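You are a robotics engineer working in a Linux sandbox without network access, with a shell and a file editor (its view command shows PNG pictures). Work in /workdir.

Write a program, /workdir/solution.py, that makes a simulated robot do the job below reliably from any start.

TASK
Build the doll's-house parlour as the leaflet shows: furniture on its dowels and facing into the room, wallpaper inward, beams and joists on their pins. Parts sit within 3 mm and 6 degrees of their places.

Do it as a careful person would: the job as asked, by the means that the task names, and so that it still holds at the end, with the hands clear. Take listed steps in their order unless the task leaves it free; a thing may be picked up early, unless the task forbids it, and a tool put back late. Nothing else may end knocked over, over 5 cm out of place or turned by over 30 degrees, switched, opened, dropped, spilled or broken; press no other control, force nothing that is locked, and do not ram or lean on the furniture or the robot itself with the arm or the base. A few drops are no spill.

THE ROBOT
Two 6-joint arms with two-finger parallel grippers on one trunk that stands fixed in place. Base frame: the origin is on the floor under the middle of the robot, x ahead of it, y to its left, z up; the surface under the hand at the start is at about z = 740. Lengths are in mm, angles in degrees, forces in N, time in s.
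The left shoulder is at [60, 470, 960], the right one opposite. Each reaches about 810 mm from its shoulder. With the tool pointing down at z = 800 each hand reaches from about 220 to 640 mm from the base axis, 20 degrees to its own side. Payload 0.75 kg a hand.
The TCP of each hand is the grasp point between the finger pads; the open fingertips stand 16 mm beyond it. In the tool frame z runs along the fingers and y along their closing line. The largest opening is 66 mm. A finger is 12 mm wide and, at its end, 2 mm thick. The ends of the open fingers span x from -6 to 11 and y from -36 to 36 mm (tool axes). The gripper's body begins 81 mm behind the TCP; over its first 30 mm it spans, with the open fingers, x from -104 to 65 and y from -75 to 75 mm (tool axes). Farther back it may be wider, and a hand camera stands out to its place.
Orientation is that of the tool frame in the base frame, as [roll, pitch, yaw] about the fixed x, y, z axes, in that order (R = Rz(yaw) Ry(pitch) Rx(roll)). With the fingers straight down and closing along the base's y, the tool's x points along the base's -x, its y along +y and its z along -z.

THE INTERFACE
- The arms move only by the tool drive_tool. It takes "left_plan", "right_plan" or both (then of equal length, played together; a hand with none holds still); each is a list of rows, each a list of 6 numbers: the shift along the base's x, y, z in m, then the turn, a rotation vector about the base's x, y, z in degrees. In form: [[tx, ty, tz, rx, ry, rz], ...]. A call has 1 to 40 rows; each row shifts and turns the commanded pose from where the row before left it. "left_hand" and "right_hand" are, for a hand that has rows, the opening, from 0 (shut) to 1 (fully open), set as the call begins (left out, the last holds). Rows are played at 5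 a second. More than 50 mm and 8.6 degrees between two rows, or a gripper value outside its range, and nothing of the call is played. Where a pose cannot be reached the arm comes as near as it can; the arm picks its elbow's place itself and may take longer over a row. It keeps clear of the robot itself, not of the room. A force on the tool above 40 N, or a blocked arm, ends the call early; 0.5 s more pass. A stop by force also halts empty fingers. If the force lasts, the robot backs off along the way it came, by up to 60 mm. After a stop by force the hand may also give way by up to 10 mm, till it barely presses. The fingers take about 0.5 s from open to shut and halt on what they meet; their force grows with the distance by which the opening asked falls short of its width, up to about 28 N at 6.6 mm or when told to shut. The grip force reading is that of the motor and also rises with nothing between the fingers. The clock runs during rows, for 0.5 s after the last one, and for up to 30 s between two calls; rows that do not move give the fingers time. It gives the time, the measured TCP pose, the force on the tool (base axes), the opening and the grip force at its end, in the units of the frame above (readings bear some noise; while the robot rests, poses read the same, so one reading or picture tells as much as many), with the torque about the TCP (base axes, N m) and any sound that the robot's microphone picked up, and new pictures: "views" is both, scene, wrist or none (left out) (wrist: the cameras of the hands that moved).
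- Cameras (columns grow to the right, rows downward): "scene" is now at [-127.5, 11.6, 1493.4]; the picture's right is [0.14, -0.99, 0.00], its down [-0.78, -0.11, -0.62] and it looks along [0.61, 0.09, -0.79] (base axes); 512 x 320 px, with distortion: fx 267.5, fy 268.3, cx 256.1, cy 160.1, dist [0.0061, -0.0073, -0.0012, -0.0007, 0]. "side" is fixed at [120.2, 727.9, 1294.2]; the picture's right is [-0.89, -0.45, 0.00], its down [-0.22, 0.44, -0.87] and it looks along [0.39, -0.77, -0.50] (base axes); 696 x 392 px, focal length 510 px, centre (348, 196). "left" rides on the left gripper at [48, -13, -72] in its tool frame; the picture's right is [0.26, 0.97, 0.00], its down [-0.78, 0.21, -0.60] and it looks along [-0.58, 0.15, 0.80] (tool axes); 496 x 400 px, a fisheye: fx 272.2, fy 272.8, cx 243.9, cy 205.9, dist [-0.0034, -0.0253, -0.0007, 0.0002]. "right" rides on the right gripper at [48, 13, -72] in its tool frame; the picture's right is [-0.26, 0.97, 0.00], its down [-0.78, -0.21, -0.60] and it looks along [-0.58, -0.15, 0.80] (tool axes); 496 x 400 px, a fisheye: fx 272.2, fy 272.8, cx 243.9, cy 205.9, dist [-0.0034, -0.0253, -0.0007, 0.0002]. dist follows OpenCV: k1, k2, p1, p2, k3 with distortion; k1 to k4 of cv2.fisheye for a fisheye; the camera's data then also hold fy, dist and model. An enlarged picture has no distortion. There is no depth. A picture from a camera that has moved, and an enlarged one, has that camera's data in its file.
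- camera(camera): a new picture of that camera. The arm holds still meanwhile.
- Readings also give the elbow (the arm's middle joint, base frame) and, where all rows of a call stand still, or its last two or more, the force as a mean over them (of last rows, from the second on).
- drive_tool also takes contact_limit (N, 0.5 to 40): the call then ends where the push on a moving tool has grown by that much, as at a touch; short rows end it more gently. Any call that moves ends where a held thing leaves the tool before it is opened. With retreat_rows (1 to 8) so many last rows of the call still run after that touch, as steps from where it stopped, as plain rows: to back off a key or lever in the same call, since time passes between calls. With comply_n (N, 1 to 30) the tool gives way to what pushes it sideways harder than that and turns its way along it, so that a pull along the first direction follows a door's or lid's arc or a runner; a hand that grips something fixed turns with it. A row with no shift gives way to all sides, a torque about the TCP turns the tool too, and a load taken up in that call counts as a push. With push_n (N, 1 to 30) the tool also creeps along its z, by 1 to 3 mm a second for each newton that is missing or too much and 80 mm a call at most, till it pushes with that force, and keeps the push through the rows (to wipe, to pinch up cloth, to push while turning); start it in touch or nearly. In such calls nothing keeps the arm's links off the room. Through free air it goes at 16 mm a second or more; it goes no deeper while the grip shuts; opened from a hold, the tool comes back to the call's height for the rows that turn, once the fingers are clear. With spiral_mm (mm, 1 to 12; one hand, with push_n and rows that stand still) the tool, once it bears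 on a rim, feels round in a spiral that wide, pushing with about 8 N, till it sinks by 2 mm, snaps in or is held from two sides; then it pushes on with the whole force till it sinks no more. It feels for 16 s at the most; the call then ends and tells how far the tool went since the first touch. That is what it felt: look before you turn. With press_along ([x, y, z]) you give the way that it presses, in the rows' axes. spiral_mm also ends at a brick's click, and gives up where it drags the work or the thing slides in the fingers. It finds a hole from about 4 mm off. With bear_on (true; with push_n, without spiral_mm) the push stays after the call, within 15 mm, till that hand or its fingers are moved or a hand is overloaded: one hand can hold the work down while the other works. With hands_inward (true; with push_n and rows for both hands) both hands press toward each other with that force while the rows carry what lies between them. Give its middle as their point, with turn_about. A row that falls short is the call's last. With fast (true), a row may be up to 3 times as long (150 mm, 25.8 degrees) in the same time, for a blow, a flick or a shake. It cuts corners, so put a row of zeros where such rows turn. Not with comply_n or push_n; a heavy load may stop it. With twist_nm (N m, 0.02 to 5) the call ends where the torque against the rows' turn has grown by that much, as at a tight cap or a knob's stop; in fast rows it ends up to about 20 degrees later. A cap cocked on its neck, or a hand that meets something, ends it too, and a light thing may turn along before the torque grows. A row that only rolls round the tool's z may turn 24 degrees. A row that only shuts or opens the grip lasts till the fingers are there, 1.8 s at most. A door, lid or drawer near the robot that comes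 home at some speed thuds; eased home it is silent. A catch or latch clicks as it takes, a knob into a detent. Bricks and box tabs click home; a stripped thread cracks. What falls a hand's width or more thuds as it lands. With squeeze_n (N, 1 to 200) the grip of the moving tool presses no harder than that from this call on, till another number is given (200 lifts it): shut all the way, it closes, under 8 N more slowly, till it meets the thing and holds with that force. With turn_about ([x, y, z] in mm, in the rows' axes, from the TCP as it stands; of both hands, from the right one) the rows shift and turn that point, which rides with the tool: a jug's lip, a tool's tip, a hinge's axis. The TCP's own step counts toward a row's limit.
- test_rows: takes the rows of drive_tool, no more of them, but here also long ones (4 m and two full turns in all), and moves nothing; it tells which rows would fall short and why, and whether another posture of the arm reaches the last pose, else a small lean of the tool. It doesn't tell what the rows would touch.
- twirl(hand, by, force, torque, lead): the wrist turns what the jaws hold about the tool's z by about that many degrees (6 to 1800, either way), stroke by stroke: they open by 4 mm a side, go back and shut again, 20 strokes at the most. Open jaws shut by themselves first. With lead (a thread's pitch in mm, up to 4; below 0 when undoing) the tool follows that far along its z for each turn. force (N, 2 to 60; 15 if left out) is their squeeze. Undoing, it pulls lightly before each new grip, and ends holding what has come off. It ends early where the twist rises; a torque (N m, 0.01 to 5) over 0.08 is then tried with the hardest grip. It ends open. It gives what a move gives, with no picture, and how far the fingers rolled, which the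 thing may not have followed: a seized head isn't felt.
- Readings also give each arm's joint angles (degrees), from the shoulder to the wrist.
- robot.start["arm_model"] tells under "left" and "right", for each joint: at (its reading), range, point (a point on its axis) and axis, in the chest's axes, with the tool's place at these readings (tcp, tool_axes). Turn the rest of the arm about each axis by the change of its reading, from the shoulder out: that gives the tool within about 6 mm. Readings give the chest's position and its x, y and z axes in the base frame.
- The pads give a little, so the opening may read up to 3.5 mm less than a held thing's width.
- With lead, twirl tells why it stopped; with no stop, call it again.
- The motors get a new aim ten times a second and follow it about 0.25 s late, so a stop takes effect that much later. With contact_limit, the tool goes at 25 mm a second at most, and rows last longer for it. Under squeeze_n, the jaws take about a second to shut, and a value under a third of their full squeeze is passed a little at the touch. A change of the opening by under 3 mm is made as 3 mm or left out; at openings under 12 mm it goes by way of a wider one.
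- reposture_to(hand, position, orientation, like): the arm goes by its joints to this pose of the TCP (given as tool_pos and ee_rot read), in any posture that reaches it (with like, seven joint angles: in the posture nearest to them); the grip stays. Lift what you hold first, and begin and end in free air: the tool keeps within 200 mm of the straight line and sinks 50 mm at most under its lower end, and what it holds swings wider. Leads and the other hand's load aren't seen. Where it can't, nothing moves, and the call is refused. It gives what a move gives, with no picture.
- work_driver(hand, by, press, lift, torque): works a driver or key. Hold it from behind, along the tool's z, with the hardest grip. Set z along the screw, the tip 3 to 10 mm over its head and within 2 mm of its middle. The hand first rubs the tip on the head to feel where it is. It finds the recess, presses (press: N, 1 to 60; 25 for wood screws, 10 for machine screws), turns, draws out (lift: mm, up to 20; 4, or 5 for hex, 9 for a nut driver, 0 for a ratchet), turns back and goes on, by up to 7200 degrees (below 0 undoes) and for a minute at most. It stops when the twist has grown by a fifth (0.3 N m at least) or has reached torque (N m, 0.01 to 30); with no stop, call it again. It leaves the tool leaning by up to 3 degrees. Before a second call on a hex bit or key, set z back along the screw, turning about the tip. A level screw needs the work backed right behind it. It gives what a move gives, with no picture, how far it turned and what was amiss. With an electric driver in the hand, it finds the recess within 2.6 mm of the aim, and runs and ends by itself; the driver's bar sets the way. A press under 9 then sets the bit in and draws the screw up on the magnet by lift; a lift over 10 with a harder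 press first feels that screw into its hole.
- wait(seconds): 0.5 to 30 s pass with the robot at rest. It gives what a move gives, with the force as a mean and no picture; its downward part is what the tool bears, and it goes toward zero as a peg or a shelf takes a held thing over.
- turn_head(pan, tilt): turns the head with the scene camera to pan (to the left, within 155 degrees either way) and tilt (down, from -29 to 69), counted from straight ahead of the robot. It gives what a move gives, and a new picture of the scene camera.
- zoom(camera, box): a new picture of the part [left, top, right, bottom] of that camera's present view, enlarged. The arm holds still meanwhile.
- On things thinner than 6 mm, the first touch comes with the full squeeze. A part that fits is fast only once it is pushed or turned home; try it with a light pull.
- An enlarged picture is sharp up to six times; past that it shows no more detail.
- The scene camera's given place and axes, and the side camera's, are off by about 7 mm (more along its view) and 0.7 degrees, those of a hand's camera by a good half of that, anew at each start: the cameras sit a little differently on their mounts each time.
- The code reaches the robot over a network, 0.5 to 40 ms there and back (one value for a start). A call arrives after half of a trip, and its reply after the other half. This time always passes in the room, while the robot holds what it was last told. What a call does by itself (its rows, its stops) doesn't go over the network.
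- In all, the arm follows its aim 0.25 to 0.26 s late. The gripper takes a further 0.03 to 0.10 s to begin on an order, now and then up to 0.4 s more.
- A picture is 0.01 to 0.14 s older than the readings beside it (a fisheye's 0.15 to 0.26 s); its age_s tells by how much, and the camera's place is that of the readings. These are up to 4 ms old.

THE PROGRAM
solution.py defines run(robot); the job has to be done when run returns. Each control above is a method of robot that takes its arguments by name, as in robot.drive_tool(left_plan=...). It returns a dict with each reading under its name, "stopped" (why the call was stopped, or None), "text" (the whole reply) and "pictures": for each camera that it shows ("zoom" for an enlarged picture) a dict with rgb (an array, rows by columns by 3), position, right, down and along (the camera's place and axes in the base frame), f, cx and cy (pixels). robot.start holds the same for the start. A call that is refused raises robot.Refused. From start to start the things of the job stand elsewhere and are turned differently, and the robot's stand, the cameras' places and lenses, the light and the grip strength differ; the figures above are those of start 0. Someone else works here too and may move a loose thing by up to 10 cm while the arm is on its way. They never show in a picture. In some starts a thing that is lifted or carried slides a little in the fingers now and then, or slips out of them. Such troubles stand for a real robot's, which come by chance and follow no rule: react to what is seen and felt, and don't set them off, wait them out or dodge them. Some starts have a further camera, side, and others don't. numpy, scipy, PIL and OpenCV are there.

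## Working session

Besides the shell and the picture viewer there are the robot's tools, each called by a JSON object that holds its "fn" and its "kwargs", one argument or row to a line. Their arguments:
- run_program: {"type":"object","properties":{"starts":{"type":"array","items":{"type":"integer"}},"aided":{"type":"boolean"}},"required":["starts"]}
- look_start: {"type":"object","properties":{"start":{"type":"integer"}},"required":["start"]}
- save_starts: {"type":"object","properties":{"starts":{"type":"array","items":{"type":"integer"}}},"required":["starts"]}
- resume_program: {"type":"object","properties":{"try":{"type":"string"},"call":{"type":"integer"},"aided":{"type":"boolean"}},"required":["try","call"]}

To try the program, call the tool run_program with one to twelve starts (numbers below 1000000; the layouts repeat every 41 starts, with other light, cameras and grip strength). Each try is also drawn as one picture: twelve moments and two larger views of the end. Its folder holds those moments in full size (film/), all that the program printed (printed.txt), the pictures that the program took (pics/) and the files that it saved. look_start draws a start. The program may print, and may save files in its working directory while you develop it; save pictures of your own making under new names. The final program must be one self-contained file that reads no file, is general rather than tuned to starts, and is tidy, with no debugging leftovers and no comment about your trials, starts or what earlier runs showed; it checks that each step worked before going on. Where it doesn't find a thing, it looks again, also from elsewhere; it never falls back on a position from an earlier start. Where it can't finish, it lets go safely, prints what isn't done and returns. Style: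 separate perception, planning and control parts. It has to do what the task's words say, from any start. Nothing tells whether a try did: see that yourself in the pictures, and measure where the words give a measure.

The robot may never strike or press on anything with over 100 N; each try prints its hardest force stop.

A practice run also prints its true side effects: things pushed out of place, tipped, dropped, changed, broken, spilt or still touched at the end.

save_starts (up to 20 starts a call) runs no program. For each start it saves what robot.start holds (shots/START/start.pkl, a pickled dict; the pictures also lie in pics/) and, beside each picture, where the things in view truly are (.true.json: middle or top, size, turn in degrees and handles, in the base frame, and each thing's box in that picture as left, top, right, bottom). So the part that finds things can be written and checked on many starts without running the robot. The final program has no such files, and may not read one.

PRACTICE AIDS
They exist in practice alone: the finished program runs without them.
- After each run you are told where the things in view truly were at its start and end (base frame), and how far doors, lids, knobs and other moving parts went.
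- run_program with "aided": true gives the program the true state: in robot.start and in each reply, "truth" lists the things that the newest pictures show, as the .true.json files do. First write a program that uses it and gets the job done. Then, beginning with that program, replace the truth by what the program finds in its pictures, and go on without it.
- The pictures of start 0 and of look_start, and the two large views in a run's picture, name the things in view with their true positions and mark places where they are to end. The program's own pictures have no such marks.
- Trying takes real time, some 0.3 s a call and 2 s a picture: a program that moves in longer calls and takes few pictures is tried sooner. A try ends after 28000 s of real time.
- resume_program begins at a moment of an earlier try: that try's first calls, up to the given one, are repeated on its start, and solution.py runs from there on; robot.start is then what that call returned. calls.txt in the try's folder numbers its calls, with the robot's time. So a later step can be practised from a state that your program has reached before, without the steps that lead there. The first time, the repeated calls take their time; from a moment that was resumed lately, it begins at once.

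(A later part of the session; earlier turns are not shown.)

{"fn": "run_program", "kwargs": {
  "starts": [30,31,32,33,34,35,36,37,38,39,40],
  "aided": false
}}

```text
start 30: the program ran to its end; ended at 1327 s after 723 calls; force stops 0; side effects: none; picture: runs/050_start30/film.png
truly, at the start (base frame, mm): model fireplace middle [294.0, -213.0, 776.0], turned 76.0 degrees; model dresser middle [327.0, -491.0, 749.0], turned -169.0 degrees; model longcase clock middle [368.0, -382.0, 792.0], turned -90.0 degrees; round model table middle [294.0, -74.0, 766.0], turned 122.0 degrees; model armchair middle [375.0, -448.0, 768.0], turned 120.0 degrees; slotted corner post middle [315.0, 320.0, 819.0], turned -90.0 degrees; slotted corner post middle [315.0, 268.0, 819.0], turned -90.0 degrees; slotted corner post middle [315.0, 216.0, 819.0], turned -90.0 degrees; slotted corner post middle [315.0, 164.0, 819.0], turned -90.0 degrees; long wall panel middle [556.0, 242.0, 804.0], turned -90.0 degrees; window wall panel middle [487.0, 242.0, 804.0], turned -90.0 degrees; door wall panel middle [413.0, 242.0, 804.0], turned -90.0 degrees; long ceiling beam middle [562.0, -305.0, 767.0], turned -90.0 degrees; pale ceiling joist middle [466.0, -306.0, 762.0], turned -90.0 degrees; long ceiling beam middle [514.0, -305.0, 767.0], turned -90.0 degrees; pale ceiling joist middle [424.0, -305.0, 762.0], turned -90.0 degrees
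truly, at the end (base frame, mm): model fireplace middle [513.0, -31.0, 794.0], turned -90.0 degrees; model dresser middle [513.0, 30.0, 807.0], turned -91.0 degrees; model longcase clock middle [513.0, -94.0, 810.0], turned -91.0 degrees; round model table middle [443.0, 2.0, 784.0], turned -138.0 degrees; model armchair middle [446.0, -72.0, 790.0], turned -125.0 degrees; slotted corner post middle [396.0, 70.0, 823.0], turned -90.0 degrees; slotted corner post middle [395.0, -130.0, 823.0], turned 90.0 degrees; slotted corner post middle [525.0, -131.0, 823.0], turned -90.0 degrees; slotted corner post middle [526.0, 70.0, 823.0], turned 90.0 degrees; long wall panel middle [525.0, -31.0, 822.0], turned -90.0 degrees; window wall panel middle [460.0, 70.0, 822.0], turned 0.0 degrees; door wall panel middle [460.0, -130.0, 822.0], turned 180.0 degrees; long ceiling beam middle [395.0, -30.0, 887.0], turned 90.0 degrees; pale ceiling joist middle [461.0, -66.0, 892.0], turned 0.0 degrees; long ceiling beam middle [525.0, -31.0, 887.0], turned -90.0 degrees; pale ceiling joist middle [460.0, 6.0, 892.0], turned 180.0 degrees
The parlour is built.

start 31: the program ran to its end; ended at 1415 s after 784 calls; force stops 0; side effects: none; picture: runs/050_start31/film.png
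truly, at the start (base frame, mm): model fireplace middle [359.0, -151.0, 776.0], turned -144.0 degrees; model dresser middle [337.0, -427.0, 789.0], turned 141.0 degrees; model longcase clock middle [418.0, -432.0, 792.0], turned -90.0 degrees; round model table middle [418.0, -256.0, 766.0], turned -164.0 degrees; model armchair middle [453.0, -498.0, 767.0], turned 82.0 degrees; slotted corner post middle [365.0, 270.0, 819.0], turned -90.0 degrees; slotted corner post middle [365.0, 218.0, 819.0], turned -90.0 degrees; slotted corner post middle [365.0, 166.0, 819.0], turned -90.0 degrees; slotted corner post middle [365.0, 114.0, 819.0], turned -90.0 degrees; long wall panel middle [606.0, 192.0, 804.0], turned -90.0 degrees; window wall panel middle [537.0, 192.0, 804.0], turned -90.0 degrees; door wall panel middle [463.0, 192.0, 804.0], turned -90.0 degrees; long ceiling beam middle [612.0, -355.0, 767.0], turned -90.0 degrees; pale ceiling joist middle [516.0, -356.0, 762.0], turned -90.0 degrees; long ceiling beam middle [564.0, -355.0, 767.0], turned -90.0 degrees; pale ceiling joist middle [474.0, -355.0, 762.0], turned -90.0 degrees
truly, at the end (base frame, mm): model fireplace middle [561.0, -78.0, 794.0], turned -90.0 degrees; model dresser middle [561.0, -17.0, 807.0], turned -90.0 degrees; model longcase clock middle [562.0, -141.0, 810.0], turned -90.0 degrees; round model table middle [491.0, -46.0, 784.0], turned 121.0 degrees; model armchair middle [495.0, -120.0, 790.0], turned -125.0 degrees; slotted corner post middle [444.0, 22.0, 823.0], turned -90.0 degrees; slotted corner post middle [444.0, -178.0, 823.0], turned -180.0 degrees; slotted corner post middle [574.0, -179.0, 823.0], turned -90.0 degrees; slotted corner post middle [574.0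, 22.0, 823.0], turned 180.0 degrees; long wall panel middle [573.0, -79.0, 822.0], turned -90.0 degrees; window wall panel middle [508.0, 22.0, 822.0], turned 0.0 degrees; door wall panel middle [508.0, -178.0, 822.0], turned 180.0 degrees; long ceiling beam middle [574.0, -78.0, 887.0], turned -90.0 degrees; pale ceiling joist middle [509.0, -43.0, 892.0], turned 180.0 degrees; long ceiling beam middle [444.0, -79.0, 887.0], turned -90.0 degrees; pale ceiling joist middle [509.0, -115.0, 892.0], turned -180.0 degrees
At the table: the table is not where it was
The parlour is built.

start 32: the program ran to its end; ended at 1446 s after 802 calls; force stops 0; side effects: none; picture: runs/050_start32/film.png
truly, at the start (base frame, mm): model fireplace middle [380.0, -147.0, 776.0], turned -17.0 degrees; model dresser middle [355.0, -233.0, 789.0], turned -58.0 degrees; model longcase clock middle [368.0, -332.0, 792.0], turned -90.0 degrees; round model table middle [309.0, -139.0, 766.0], turned -126.0 degrees; model armchair middle [300.0, -324.0, 772.0], turned 127.0 degrees; slotted corner post middle [315.0, 370.0, 819.0], turned -90.0 degrees; slotted corner post middle [315.0, 318.0, 819.0], turned -90.0 degrees; slotted corner post middle [315.0, 266.0, 819.0], turned -90.0 degrees; slotted corner post middle [315.0, 214.0, 819.0], turned -90.0 degrees; long wall panel middle [556.0, 292.0, 804.0], turned -90.0 degrees; window wall panel middle [487.0, 292.0, 804.0], turned -90.0 degrees; door wall panel middle [413.0, 292.0, 804.0], turned -90.0 degrees; long ceiling beam middle [562.0, -255.0, 767.0], turned -90.0 degrees; pale ceiling joist middle [466.0, -256.0, 762.0], turned -90.0 degrees; long ceiling beam middle [514.0, -255.0, 767.0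], turned -90.0 degrees; pale ceiling joist middle [423.0, -255.0, 762.0], turned -90.0 degrees
truly, at the end (base frame, mm): model fireplace middle [512.0, 20.0, 794.0], turned -90.0 degrees; model dresser middle [512.0, 81.0, 807.0], turned -90.0 degrees; model longcase clock middle [513.0, -43.0, 810.0], turned -89.0 degrees; round model table middle [442.0, 52.0, 784.0], turned -126.0 degrees; model armchair middle [446.0, -21.0, 790.0], turned -125.0 degrees; slotted corner post middle [395.0, 120.0, 823.0], turned -90.0 degrees; slotted corner post middle [394.0, -80.0, 823.0], turned 90.0 degrees; slotted corner post middle [525.0, -80.0, 823.0], turned 90.0 degrees; slotted corner post middle [525.0, 120.0, 823.0], turned 90.0 degrees; long wall panel middle [524.0, 20.0, 822.0], turned -90.0 degrees; window wall panel middle [460.0, 121.0, 822.0], turned 0.0 degrees; door wall panel middle [459.0, -80.0, 822.0], turned 180.0 degrees; long ceiling beam middle [525.0, 20.0, 887.0], turned -90.0 degrees; pale ceiling joist middle [460.0, 56.0, 892.0], turned 0.0 degrees; long ceiling beam middle [395.0, 20.0, 887.0], turned -90.0 degrees; pale ceiling joist middle [459.0, -16.0, 892.0], turned 180.0 degrees
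At the clock: the clock is not where it was
The parlour is built.

start 33: the program ran to its end; ended at 1437 s after 809 calls; force stops 0; side effects: none; picture: runs/050_start33/film.png
truly, at the start (base frame, mm): model fireplace middle [359.0, -246.0, 776.0], turned -166.0 degrees; model dresser middle [494.0, -424.0, 789.0], turned -10.0 degrees; model longcase clock middle [418.0, -382.0, 792.0], turned -90.0 degrees; round model table middle [352.0, -121.0, 766.0], turned -33.0 degrees; model armchair middle [334.0, -350.0, 772.0], turned -67.0 degrees; slotted corner post middle [365.0, 320.0, 819.0], turned -90.0 degrees; slotted corner post middle [365.0, 268.0, 819.0], turned -90.0 degrees; slotted corner post middle [365.0, 216.0, 819.0], turned -90.0 degrees; slotted corner post middle [365.0, 164.0, 819.0], turned -90.0 degrees; long wall panel middle [606.0, 242.0, 804.0], turned -90.0 degrees; window wall panel middle [537.0, 242.0, 804.0], turned -90.0 degrees; door wall panel middle [463.0, 242.0, 804.0], turned -90.0 degrees; long ceiling beam middle [612.0, -305.0, 767.0], turned -90.0 degrees; pale ceiling joist middle [516.0, -306.0, 762.0], turned -90.0 degrees; long ceiling beam middle [441.0, -473.0, 749.0], turned 180.0 degrees; pale ceiling joist middle [474.0, -305.0, 762.0], turned -90.0 degrees
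truly, at the end (base frame, mm): model fireplace middle [560.0, -28.0, 794.0], turned -90.0 degrees; model dresser middle [560.0, 33.0, 807.0], turned -90.0 degrees; model longcase clock middle [562.0, -91.0, 810.0], turned -90.0 degrees; round model table middle [490.0, 4.0, 784.0], turned 83.0 degrees; model armchair middle [495.0, -70.0, 790.0], turned -125.0 degrees; slotted corner post middle [574.0, 72.0, 823.0], turned -90.0 degrees; slotted corner post middle [443.0, 72.0, 823.0], turned -90.0 degrees; slotted corner post middle [444.0, -128.0, 823.0], turned -90.0 degrees; slotted corner post middle [574.0, -129.0, 823.0], turned -90.0 degrees; long wall panel middle [573.0, -29.0, 822.0], turned -90.0 degrees; window wall panel middle [508.0, 72.0, 822.0], turned 0.0 degrees; door wall panel middle [508.0, -128.0, 822.0], turned 180.0 degrees; long ceiling beam middle [444.0, -29.0, 887.0], turned -90.0 degrees; pale ceiling joist middle [509.0, 7.0, 892.0], turned -180.0 degrees; long ceiling beam middle [574.0, -28.0, 887.0], turned -90.0 degrees; pale ceiling joist middle [509.0, -65.0, 892.0], turned -180.0 degrees
At the table: the table is not where it was
The parlour is built.

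start 34: the program ran to its end; ended at 1305 s after 715 calls; force stops 0; side effects: none; picture: runs/050_start34/film.png
truly, at the start (base frame, mm): model fireplace middle [343.0, -227.0, 776.0], turned 134.0 degrees; model dresser middle [315.0, -375.0, 789.0], turned 152.0 degrees; model longcase clock middle [368.0, -382.0, 792.0], turned -90.0 degrees; round model table middle [306.0, -137.0, 766.0], turned -8.0 degrees; model armchair middle [364.0, -443.0, 769.0], turned 119.0 degrees; slotted corner post middle [315.0, 320.0, 819.0], turned -90.0 degrees; slotted corner post middle [315.0, 268.0, 819.0], turned -90.0 degrees; slotted corner post middle [315.0, 216.0, 819.0], turned -90.0 degrees; slotted corner post middle [315.0, 164.0, 819.0], turned -90.0 degrees; long wall panel middle [556.0, 242.0, 804.0], turned -90.0 degrees; window wall panel middle [487.0, 242.0, 804.0], turned -90.0 degrees; door wall panel middle [413.0, 242.0, 804.0], turned -90.0 degrees; long ceiling beam middle [562.0, -305.0, 767.0], turned -90.0 degrees; pale ceiling joist middle [466.0, -306.0, 762.0], turned -90.0 degrees; long ceiling beam middle [514.0, -305.0, 767.0], turned -90.0 degrees; pale ceiling joist middle [423.0, -305.0, 762.0], turned -90.0 degrees
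truly, at the end (base frame, mm): model fireplace middle [511.0, -29.0, 794.0], turned -90.0 degrees; model dresser middle [511.0, 32.0, 807.0], turned -90.0 degrees; model longcase clock middle [513.0, -92.0, 810.0], turned -90.0 degrees; round model table middle [441.0, 2.0, 784.0], turned 162.0 degrees; model armchair middle [445.0, -72.0, 790.0], turned -125.0 degrees; slotted corner post middle [394.0, 70.0, 823.0], turned -90.0 degrees; slotted corner post middle [394.0, -130.0, 823.0], turned 90.0 degrees; slotted corner post middle [525.0, -130.0, 823.0], turned -90.0 degrees; slotted corner post middle [524.0, 71.0, 823.0], turned 90.0 degrees; long wall panel middle [524.0, -29.0, 822.0], turned -90.0 degrees; window wall panel middle [460.0, 71.0, 822.0], turned 0.0 degrees; door wall panel middle [460.0, -130.0, 822.0], turned -180.0 degrees; long ceiling beam middle [395.0, -29.0, 887.0], turned -90.0 degrees; pale ceiling joist middle [459.0, 7.0, 892.0], turned 180.0 degrees; long ceiling beam middle [525.0, -29.0, 888.0], turned -90.0 degrees; pale ceiling joist middle [459.0, -65.0, 892.0], turned 0.0 degrees
The parlour is built.

start 35: the program ran to its end; ended at 1537 s after 837 calls; force stops 0; side effects: none; picture: runs/050_start35/film.png
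truly, at the start (base frame, mm): model fireplace middle [430.0, -14.0, 776.0], turned 80.0 degrees; model dresser middle [429.0, -405.0, 779.0], turned 91.0 degrees; model longcase clock middle [468.0, -332.0, 792.0], turned -90.0 degrees; round model table middle [372.0, -122.0, 766.0], turned 90.0 degrees; model armchair middle [378.0, -285.0, 772.0], turned -120.0 degrees; slotted corner post middle [415.0, 370.0, 819.0], turned -90.0 degrees; slotted corner post middle [415.0, 318.0, 819.0], turned -90.0 degrees; slotted corner post middle [415.0, 266.0, 819.0], turned -90.0 degrees; slotted corner post middle [415.0, 214.0, 819.0], turned -90.0 degrees; long wall panel middle [656.0, 292.0, 804.0], turned -90.0 degrees; window wall panel middle [587.0, 292.0, 804.0], turned -90.0 degrees; door wall panel middle [513.0, 292.0, 804.0], turned -90.0 degrees; long ceiling beam middle [662.0, -255.0, 767.0], turned -90.0 degrees; pale ceiling joist middle [566.0, -256.0, 762.0], turned -90.0 degrees; long ceiling beam middle [614.0, -255.0, 767.0], turned -90.0 degrees; pale ceiling joist middle [523.0, -255.0, 762.0], turned -90.0 degrees
truly, at the end (base frame, mm): model fireplace middle [613.0, 20.0, 794.0], turned -90.0 degrees; model dresser middle [613.0, 81.0, 807.0], turned -91.0 degrees; model longcase clock middle [614.0, -42.0, 810.0], turned -91.0 degrees; round model table middle [543.0, 53.0, 784.0], turned 81.0 degrees; model armchair middle [546.0, -21.0, 790.0], turned -125.0 degrees; slotted corner post middle [625.0, -79.0, 823.0], turned -91.0 degrees; slotted corner post middle [496.0, 121.0, 823.0], turned -90.0 degrees; slotted corner post middle [495.0, -79.0, 823.0], turned 90.0 degrees; slotted corner post middle [626.0, 121.0, 823.0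], turned 90.0 degrees; long wall panel middle [625.0, 21.0, 822.0], turned -90.0 degrees; window wall panel middle [561.0, 121.0, 822.0], turned 0.0 degrees; door wall panel middle [560.0, -79.0, 822.0], turned -180.0 degrees; long ceiling beam middle [496.0, 21.0, 887.0], turned -90.0 degrees; pale ceiling joist middle [561.0, -15.0, 892.0], turned -180.0 degrees; long ceiling beam middle [626.0, 21.0, 887.0], turned -90.0 degrees; pale ceiling joist middle [561.0, 57.0, 892.0], turned 0.0 degrees
At the long wall: the long wall has been moved
The parlour is built.

start 36: the program ran to its end; ended at 1491 s after 833 calls; force stops 0; side effects: none; picture: runs/050_start36/film.png
truly, at the start (base frame, mm): model fireplace middle [348.0, -197.0, 776.0], turned -132.0 degrees; model dresser middle [379.0, -485.0, 749.0], turned -143.0 degrees; model longcase clock middle [418.0, -382.0, 792.0], turned -90.0 degrees; round model table middle [351.0, -80.0, 766.0], turned -111.0 degrees; model armchair middle [345.0, -310.0, 772.0], turned 8.0 degrees; slotted corner post middle [365.0, 320.0, 819.0], turned -90.0 degrees; slotted corner post middle [365.0, 268.0, 819.0], turned -90.0 degrees; slotted corner post middle [365.0, 216.0, 819.0], turned -90.0 degrees; slotted corner post middle [365.0, 164.0, 819.0], turned -90.0 degrees; long wall panel middle [606.0, 242.0, 804.0], turned -90.0 degrees; window wall panel middle [537.0, 242.0, 804.0], turned -90.0 degrees; door wall panel middle [463.0, 242.0, 804.0], turned -90.0 degrees; long ceiling beam middle [612.0, -305.0, 767.0], turned -90.0 degrees; pale ceiling joist middle [516.0, -306.0, 762.0], turned -90.0 degrees; long ceiling beam middle [564.0, -305.0, 767.0], turned -90.0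 degrees; pale ceiling joist middle [473.0, -305.0, 762.0], turned -90.0 degrees
truly, at the end (base frame, mm): model fireplace middle [562.0, -29.0, 794.0], turned -90.0 degrees; model dresser middle [561.0, 32.0, 807.0], turned -90.0 degrees; model longcase clock middle [563.0, -92.0, 810.0], turned -90.0 degrees; round model table middle [492.0, 2.0, 784.0], turned -32.0 degrees; model armchair middle [496.0, -72.0, 790.0], turned -124.0 degrees; slotted corner post middle [574.0, 71.0, 823.0], turned -90.0 degrees; slotted corner post middle [444.0, 70.0, 823.0], turned -89.0 degrees; slotted corner post middle [446.0, -130.0, 823.0], turned -89.0 degrees; slotted corner post middle [576.0, -129.0, 823.0], turned -90.0 degrees; long wall panel middle [574.0, -29.0, 822.0], turned -90.0 degrees; window wall panel middle [509.0, 71.0, 822.0], turned 0.0 degrees; door wall panel middle [510.0, -129.0, 822.0], turned -180.0 degrees; long ceiling beam middle [445.0, -30.0, 887.0], turned 90.0 degrees; pale ceiling joist middle [510.0, 7.0, 892.0], turned -180.0 degrees; long ceiling beam middle [575.0, -29.0, 887.0], turned -90.0 degrees; pale ceiling joist middle [511.0, -65.0, 892.0], turned -180.0 degrees
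At the fireplace: the fireplace lies otherwise than was thought
At the dresser: the dresser is not where it was
The parlour is built.

start 37: the program ran to its end; ended at 1289 s after 696 calls; force stops 0; side effects: none; picture: runs/050_start37/film.png
truly, at the start (base frame, mm): model fireplace middle [291.0, -208.0, 776.0], turned -12.0 degrees; model dresser middle [381.0, -313.0, 789.0], turned 127.0 degrees; model longcase clock middle [368.0, -432.0, 792.0], turned -90.0 degrees; round model table middle [277.0, -274.0, 766.0], turned -31.0 degrees; model armchair middle [312.0, -423.0, 772.0], turned 3.0 degrees; slotted corner post middle [315.0, 270.0, 819.0], turned -90.0 degrees; slotted corner post middle [315.0, 218.0, 819.0], turned -90.0 degrees; slotted corner post middle [315.0, 166.0, 819.0], turned -90.0 degrees; slotted corner post middle [315.0, 114.0, 819.0], turned -90.0 degrees; long wall panel middle [556.0, 192.0, 804.0], turned -90.0 degrees; window wall panel middle [487.0, 192.0, 804.0], turned -90.0 degrees; door wall panel middle [413.0, 192.0, 804.0], turned -90.0 degrees; long ceiling beam middle [562.0, -355.0, 767.0], turned -90.0 degrees; pale ceiling joist middle [466.0, -356.0, 762.0], turned -90.0 degrees; long ceiling beam middle [514.0, -355.0, 767.0], turned -90.0 degrees; pale ceiling joist middle [423.0, -355.0, 762.0], turned -90.0 degrees
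truly, at the end (base frame, mm): model fireplace middle [511.0, -80.0, 794.0], turned -91.0 degrees; model dresser middle [512.0, -19.0, 807.0], turned -90.0 degrees; model longcase clock middle [512.0, -143.0, 810.0], turned -91.0 degrees; round model table middle [442.0, -48.0, 784.0], turned 29.0 degrees; model armchair middle [445.0, -121.0, 790.0], turned -125.0 degrees; slotted corner post middle [395.0, 21.0, 823.0], turned -90.0 degrees; slotted corner post middle [394.0, -180.0, 823.0], turned -90.0 degrees; slotted corner post middle [524.0, -180.0, 823.0], turned -90.0 degrees; slotted corner post middle [525.0, 20.0, 823.0], turned 180.0 degrees; long wall panel middle [524.0, -79.0, 822.0], turned -90.0 degrees; window wall panel middle [460.0, 21.0, 822.0], turned 0.0 degrees; door wall panel middle [459.0, -180.0, 822.0], turned 180.0 degrees; long ceiling beam middle [524.0, -79.0, 888.0], turned -90.0 degrees; pale ceiling joist middle [459.0, -44.0, 892.0], turned 180.0 degrees; long ceiling beam middle [394.0, -79.0, 887.0], turned -90.0 degrees; pale ceiling joist middle [459.0, -115.0, 892.0], turned 0.0 degrees
The parlour is built.

start 38: the program ran to its end; ended at 1598 s after 890 calls; force stops 0; side effects: none; picture: runs/050_start38/film.png
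truly, at the start (base frame, mm): model fireplace middle [420.0, -266.0, 776.0], turned -3.0 degrees; model dresser middle [624.0, -356.0, 789.0], turned 107.0 degrees; model longcase clock middle [468.0, -432.0, 792.0], turned -90.0 degrees; round model table middle [376.0, -204.0, 766.0], turned 139.0 degrees; model armchair middle [413.0, -333.0, 772.0], turned -27.0 degrees; slotted corner post middle [415.0, 270.0, 819.0], turned -90.0 degrees; slotted corner post middle [415.0, 218.0, 819.0], turned -90.0 degrees; slotted corner post middle [415.0, 166.0, 819.0], turned -90.0 degrees; slotted corner post middle [415.0, 114.0, 819.0], turned -90.0 degrees; long wall panel middle [656.0, 192.0, 804.0], turned -90.0 degrees; window wall panel middle [587.0, 192.0, 804.0], turned -90.0 degrees; door wall panel middle [513.0, 192.0, 804.0], turned -90.0 degrees; long ceiling beam middle [662.0, -355.0, 767.0], turned -90.0 degrees; pale ceiling joist middle [566.0, -356.0, 762.0], turned -90.0 degrees; long ceiling beam middle [478.0, -500.0, 756.0], turned 167.0 degrees; pale ceiling joist middle [523.0, -355.0, 762.0], turned -90.0 degrees
truly, at the end (base frame, mm): model fireplace middle [610.0, -79.0, 794.0], turned -90.0 degrees; model dresser middle [611.0, -18.0, 807.0], turned -90.0 degrees; model longcase clock middle [612.0, -142.0, 810.0], turned -89.0 degrees; round model table middle [540.0, -48.0, 784.0], turned -69.0 degrees; model armchair middle [545.0, -122.0, 790.0], turned -124.0 degrees; slotted corner post middle [623.0, 21.0, 823.0], turned 0.0 degrees; slotted corner post middle [493.0, 20.0, 823.0], turned -90.0 degrees; slotted corner post middle [494.0, -180.0, 823.0], turned -180.0 degrees; slotted corner post middle [624.0, -180.0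, 823.0], turned -90.0 degrees; long wall panel middle [623.0, -80.0, 822.0], turned -90.0 degrees; window wall panel middle [557.0, 21.0, 822.0], turned 0.0 degrees; door wall panel middle [559.0, -180.0, 822.0], turned -180.0 degrees; long ceiling beam middle [623.0, -80.0, 887.0], turned -90.0 degrees; pale ceiling joist middle [559.0, -44.0, 892.0], turned -180.0 degrees; long ceiling beam middle [493.0, -80.0, 887.0], turned -90.0 degrees; pale ceiling joist middle [559.0, -116.0, 892.0], turned -180.0 degrees
At the door wall: the door wall does not sit right
At the beam: the beam lies otherwise than was thought
At the beam: the beam is not where it was
The parlour is built.

start 39: the program ran to its end; ended at 1463 s after 809 calls; force stops 1, the hardest at 40 N; side effects: none; picture: runs/050_start39/film.png
truly, at the start (base frame, mm): model fireplace middle [339.0, -164.0, 776.0], turned 62.0 degrees; model dresser middle [402.0, -407.0, 779.0], turned -129.0 degrees; model longcase clock middle [418.0, -332.0, 792.0], turned -90.0 degrees; round model table middle [637.0, -82.0, 766.0], turned -73.0 degrees; model armchair middle [373.0, -317.0, 772.0], turned 127.0 degrees; slotted corner post middle [365.0, 370.0, 819.0], turned -90.0 degrees; slotted corner post middle [365.0, 318.0, 819.0], turned -90.0 degrees; slotted corner post middle [365.0, 266.0, 819.0], turned -90.0 degrees; slotted corner post middle [365.0, 214.0, 819.0], turned -90.0 degrees; long wall panel middle [606.0, 292.0, 804.0], turned -90.0 degrees; window wall panel middle [537.0, 292.0, 804.0], turned -90.0 degrees; door wall panel middle [463.0, 292.0, 804.0], turned -90.0 degrees; long ceiling beam middle [612.0, -255.0, 767.0], turned -90.0 degrees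; pale ceiling joist middle [516.0, -256.0, 762.0], turned -90.0 degrees; long ceiling beam middle [564.0, -255.0, 767.0], turned -90.0 degrees; pale ceiling joist middle [473.0, -255.0, 762.0], turned -90.0 degrees
truly, at the end (base frame, mm): model fireplace middle [561.0, 19.0, 794.0], turned -90.0 degrees; model dresser middle [562.0, 80.0, 807.0], turned -90.0 degrees; model longcase clock middle [562.0, -44.0, 810.0], turned -89.0 degrees; round model table middle [492.0, 52.0, 784.0], turned -89.0 degrees; model armchair middle [495.0, -22.0, 790.0], turned -125.0 degrees; slotted corner post middle [574.0, -81.0, 823.0], turned -90.0 degrees; slotted corner post middle [445.0, 120.0, 823.0], turned -90.0 degrees; slotted corner post middle [444.0, -80.0, 823.0], turned 90.0 degrees; slotted corner post middle [575.0, 120.0, 823.0], turned 89.0 degrees; long wall panel middle [573.0, 20.0, 822.0], turned -90.0 degrees; window wall panel middle [509.0, 120.0, 822.0], turned 0.0 degrees; door wall panel middle [508.0, -81.0, 822.0], turned 180.0 degrees; long ceiling beam middle [444.0, 20.0, 887.0], turned -90.0 degrees; pale ceiling joist middle [510.0, 56.0, 892.0], turned 0.0 degrees; long ceiling beam middle [574.0, 20.0, 887.0], turned -90.0 degrees; pale ceiling joist middle [510.0, -16.0, 892.0], turned 180.0 degrees
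At the long wall: the long wall has been moved
At the window wall: stopped in row 10 (left hand): the force on the tool passed its limit at 40 N (the readings are from after the stop); the commanded pose is now the measured one
The parlour is built.

start 40: the program ran to its end; ended at 1485 s after 849 calls; force stops 0; side effects: none; picture: runs/050_start40/film.png
truly, at the start (base frame, mm): model fireplace middle [321.0, -192.0, 776.0], turned -11.0 degrees; model dresser middle [413.0, -490.0, 749.0], turned 149.0 degrees; model longcase clock middle [418.0, -382.0, 792.0], turned -90.0 degrees; round model table middle [324.0, -41.0, 766.0], turned 39.0 degrees; model armchair middle [352.0, -449.0, 767.0], turned -77.0 degrees; slotted corner post middle [365.0, 320.0, 819.0], turned -90.0 degrees; slotted corner post middle [365.0, 268.0, 819.0], turned -90.0 degrees; slotted corner post middle [365.0, 216.0, 819.0], turned -90.0 degrees; slotted corner post middle [365.0, 164.0, 819.0], turned -90.0 degrees; long wall panel middle [606.0, 242.0, 804.0], turned -90.0 degrees; window wall panel middle [537.0, 242.0, 804.0], turned -90.0 degrees; door wall panel middle [463.0, 242.0, 804.0], turned -90.0 degrees; long ceiling beam middle [612.0, -305.0, 767.0], turned -90.0 degrees; pale ceiling joist middle [516.0, -306.0, 762.0], turned -90.0 degrees; long ceiling beam middle [564.0, -305.0, 767.0], turned -90.0 degrees; pale ceiling joist middle [473.0, -305.0, 762.0], turned -90.0 degrees
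truly, at the end (base frame, mm): model fireplace middle [561.0, -30.0, 794.0], turned -90.0 degrees; model dresser middle [561.0, 30.0, 807.0], turned -90.0 degrees; model longcase clock middle [561.0, -93.0, 810.0], turned -90.0 degrees; round model table middle [490.0, 2.0, 784.0], turned 92.0 degrees; model armchair middle [495.0, -72.0, 790.0], turned -125.0 degrees; slotted corner post middle [574.0, 69.0, 823.0], turned -91.0 degrees; slotted corner post middle [444.0, 70.0, 823.0], turned -90.0 degrees; slotted corner post middle [443.0, -130.0, 823.0], turned -90.0 degrees; slotted corner post middle [573.0, -131.0, 823.0], turned -90.0 degrees; long wall panel middle [573.0, -31.0, 822.0], turned -90.0 degrees; window wall panel middle [509.0, 70.0, 822.0], turned 0.0 degrees; door wall panel middle [507.0, -130.0, 822.0], turned 180.0 degrees; long ceiling beam middle [444.0, -30.0, 887.0], turned -90.0 degrees; pale ceiling joist middle [508.0, -67.0, 892.0], turned -180.0 degrees; long ceiling beam middle [573.0, -31.0, 887.0], turned -90.0 degrees; pale ceiling joist middle [509.0, 5.0, 892.0], turned 180.0 degrees
At the dresser: the dresser has shifted in the fingers
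At the dresser: the dresser lies otherwise than was thought
At the dresser: there is no room to set the dresser down
At the long wall: the long wall has been moved
At the window wall: the window wall lies otherwise than was thought
The parlour is built.
```

```bash
cd /workdir && ls runs/050_start39 && cat runs/050_start39/printed.txt && grep -n -i "stopp\|limit" runs/050_start39/calls.txt | head -10; head -3 runs/050_start39/calls.txt | cut -c1-400; ls runs/050_start39/film; ls runs/050_start39/pics | wc -l
```

```text
calls.txt
film
film.png
pics
printed.txt
solution.py
At the long wall: the long wall has been moved
At the window wall: stopped in row 10 (left hand): the force on the tool passed its limit at 40 N (the readings are from after the stop); the commanded pose is now the measured one
The parlour is built.
1 1.8 s reposture_to
2 3.3 s reposture_to
3 4.5 s turn_head
00_0s.png
01_47s.png
02_103s.png
03_157s.png
04_222s.png
05_322s.png
06_502s.png
07_701s.png
08_873s.png
09_1024s.png
10_1261s.png
11_1463s.png
1098
```

View /workdir/runs/050_start39/film.png

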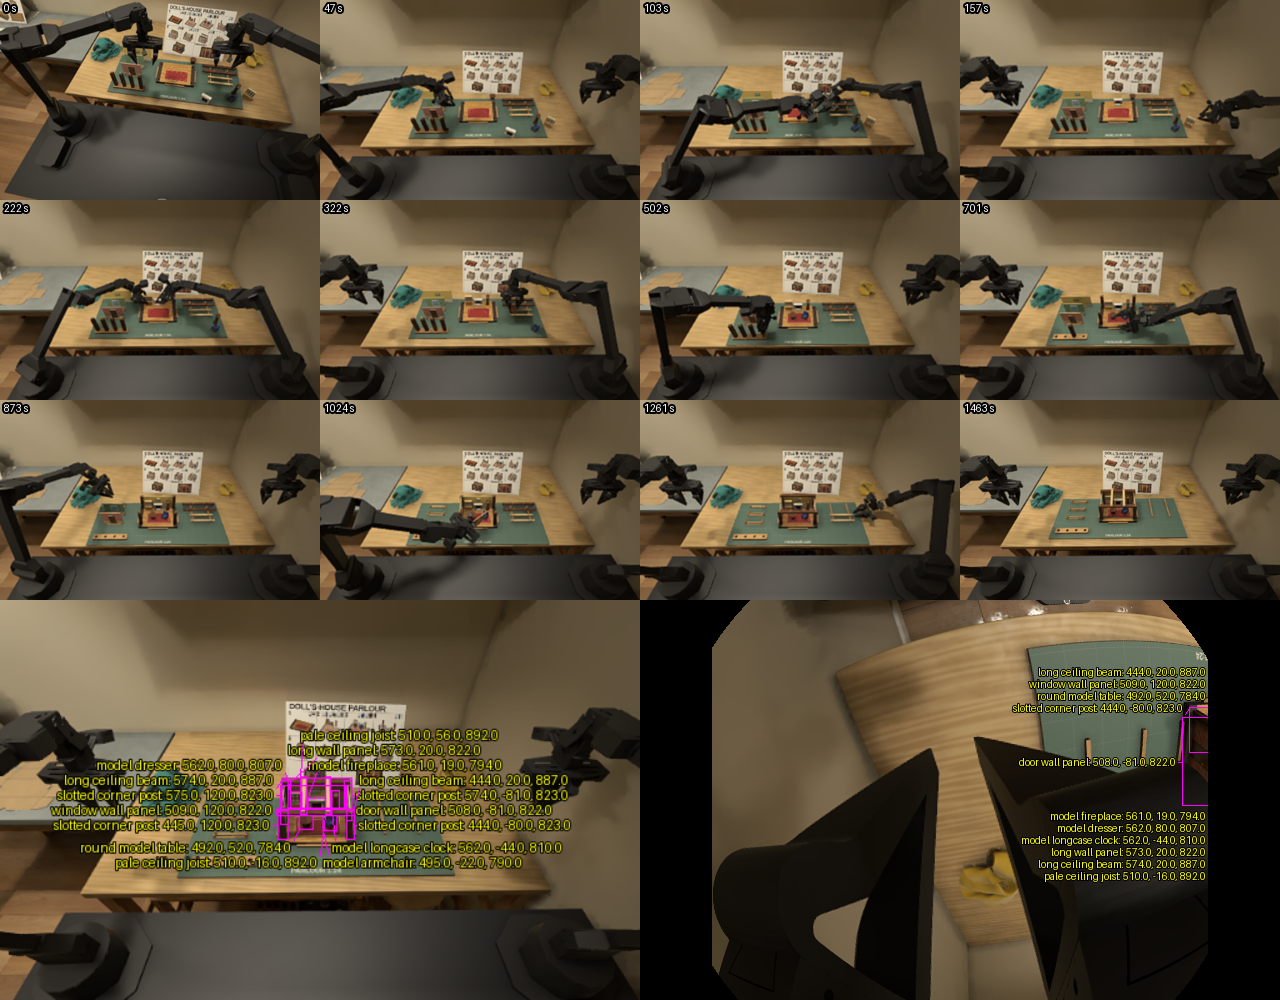

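```bash
cd /workdir && awk '$2>840 && $2<1010' runs/050_start39/calls.txt | tr '\n' ';' | cut -c1-4000; echo; ls runs/050_start39/pics | grep png | sed -n '300,400p' | tr '\n' ' '; ls dev
```

```text
474 840.8 s drive_tool;475 842.5 s drive_tool;476 844.2 s drive_tool;477 845.9 s drive_tool;478 847.8 s drive_tool;479 847.8 s camera;480 848.0 s zoom;481 848.0 s camera;482 851.3 s drive_tool;483 854.0 s drive_tool;484 854.1 s camera;485 854.1 s zoom;486 855.1 s zoom;487 860.5 s drive_tool;488 865.5 s drive_tool;489 865.5 s zoom;490 865.6 s zoom;491 865.9 s zoom;492 873.4 s drive_tool;493 873.5 s zoom;494 875.5 s drive_tool;495 875.5 s zoom;496 878.2 s drive_tool;497 881.0 s drive_tool;498 883.9 s drive_tool;499 886.5 s drive_tool;500 886.5 s zoom;501 891.9 s drive_tool;502 891.9 s zoom;503 892.0 s zoom;504 892.3 s zoom;505 898.8 s drive_tool;506 898.9 s zoom;507 900.9 s drive_tool;508 901.0 s zoom;509 903.8 s drive_tool;510 905.9 s drive_tool;511 907.6 s drive_tool;512 908.9 s drive_tool;513 911.8 s drive_tool;514 911.9 s zoom;515 920.7 s drive_tool;516 927.0 s drive_tool;517 928.9 s drive_tool;518 929.0 s zoom;519 931.4 s drive_tool;520 931.5 s zoom;521 936.0 s drive_tool;522 936.0 s camera;523 936.1 s zoom;524 936.1 s camera;525 939.0 s drive_tool;526 939.1 s zoom;527 939.2 s camera;528 942.8 s drive_tool;529 944.1 s drive_tool;530 946.0 s drive_tool;531 947.9 s drive_tool;532 948.0 s zoom;533 948.1 s camera;534 950.7 s drive_tool;535 952.0 s drive_tool;536 953.3 s drive_tool;537 955.6 s drive_tool;538 957.1 s drive_tool;539 957.1 s camera;540 957.1 s zoom;541 957.2 s camera;542 960.2 s drive_tool;543 961.9 s drive_tool;544 963.6 s drive_tool;545 965.3 s drive_tool;546 967.0 s drive_tool;547 968.7 s drive_tool;548 970.9 s drive_tool;549 970.9 s camera;550 971.0 s zoom;551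 971.1 s camera;552 973.6 s drive_tool;553 976.3 s drive_tool;554 976.4 s camera;555 976.5 s zoom;556 977.4 s zoom;557 984.2 s drive_tool;558 987.7 s drive_tool;559 987.7 s zoom;560 987.9 s zoom;561 988.2 s zoom;562 995.1 s drive_tool;563 995.2 s zoom;564 997.5 s drive_tool;565 997.6 s zoom;566 1000.1 s drive_tool;567 1001.9 s drive_tool;568 1003.5 s drive_tool;569 1004.9 s drive_tool;570 1007.8 s drive_tool;571 1007.8 s zoom;

470_zoom.png 471_zoom.png 474_zoom.png 475_zoom.png 476_zoom.png 477_left.png 478_zoom.png 479_zoom.png 482_zoom.png 483_zoom.png 484_zoom.png 485_zoom.png 486_zoom.png 487_zoom.png 488_zoom.png 489_zoom.png 490_left.png 491_zoom.png 492_left.png 493_zoom.png 494_left.png 495_left.png 498_left.png 499_zoom.png 500_left.png 501_left.png 502_zoom.png 503_left.png 504_zoom.png 506_left.png 507_zoom.png 508_right.png 509_left.png 510_zoom.png 511_right.png 516_left.png 517_zoom.png 518_right.png 527_left.png 528_zoom.png 529_right.png 531_left.png 532_right.png 533_zoom.png 534_zoom.png 537_zoom.png 538_zoom.png 539_zoom.png 540_left.png 542_zoom.png 543_left.png 544_zoom.png 545_left.png 546_left.png 547_left.png 548_left.png 549_zoom.png 551_zoom.png 552_zoom.png 553_zoom.png 554_left.png 555_zoom.png 556_left.png 557_zoom.png 558_left.png 559_left.png 562_left.png 563_zoom.png 566_left.png 567_left.png 568_zoom.png 569_left.png 570_zoom.png 572_left.png 573_zoom.png 574_right.png 575_left.png 576_zoom.png 577_right.png 581_left.png 582_zoom.png 583_right.png 589_left.png 590_zoom.png 591_right.png 600_left.png 601_zoom.png 602_right.png 604_left.png 605_right.png 606_zoom.png 607_zoom.png 610_zoom.png 611_zoom.png 612_zoom.png 613_left.png 614_zoom.png 615_left.png 616_zoom.png 617_left.png 618_left.png P.json
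a1.py
a2.py
a3.py
a4.py
a5.py
a6.py
b1.py
b2.py
b3.py
b4.py
b5.py
b6.py
b7.py
b8.npy
b8.py
ba.pkl
ba.py
base.py
bench.py
bench_a.pkl
bench_base.pkl
body.pkl
bv.py
c1.py
c2.py
chk.py
d1.py
dlog.py
dq.py
e1.py
e2.py
e3.py
e4.py
e5.py
e6.py
e7.py
e8.py
ed.py
el.py
f1.py
f2.py
f3.py
f4.py
falls.pkl
g1.py
g2.py
gt.pkl
gt.py
hyp_k0.pkl
hyp_k12.pkl
hyp_k4.pkl
l2.sh
lf.py
lf2.py
lg.sh
lib.py
m1.py
m2.pkl
m2.py
m3.py
m4.py
m5.py
m6.pkl
m6.py
m7.py
m8.py
mont.py
n1.py
n2.py
overlays
p1.py
plot.py
pm.py
r1.py
rec.py
recidx.pkl
res.sh
resume.txt
rl.py
s0.py
s1.py
s2.py
s3.py
s4.py
s5.py
s6.py
s7.py
s8.py
solution_final_candidate_1.py
spy.py
src_v1
src_v10
src_v2
src_v3
src_v4
src_v5
src_v6
src_v7
src_v8
src_v9
state.py
surveys
sv.py
t.py
t1.py
t2.py
t3.py
t4.py
truth.py
util.py
w1.py
w10.py
w11.py
w12.py
w13.py
w2.py
w3.py
w4.py
w5.py
w6.py
w7.py
w8.py
w9.py
worlds
wrap.py
x1.py
x10.py
x2.py
x3.py
x4.py
x5.py
x6.py
x7.py
x8.py
x9.py
y1.py
y2.py
y3.py
y4.py
y5.py
```

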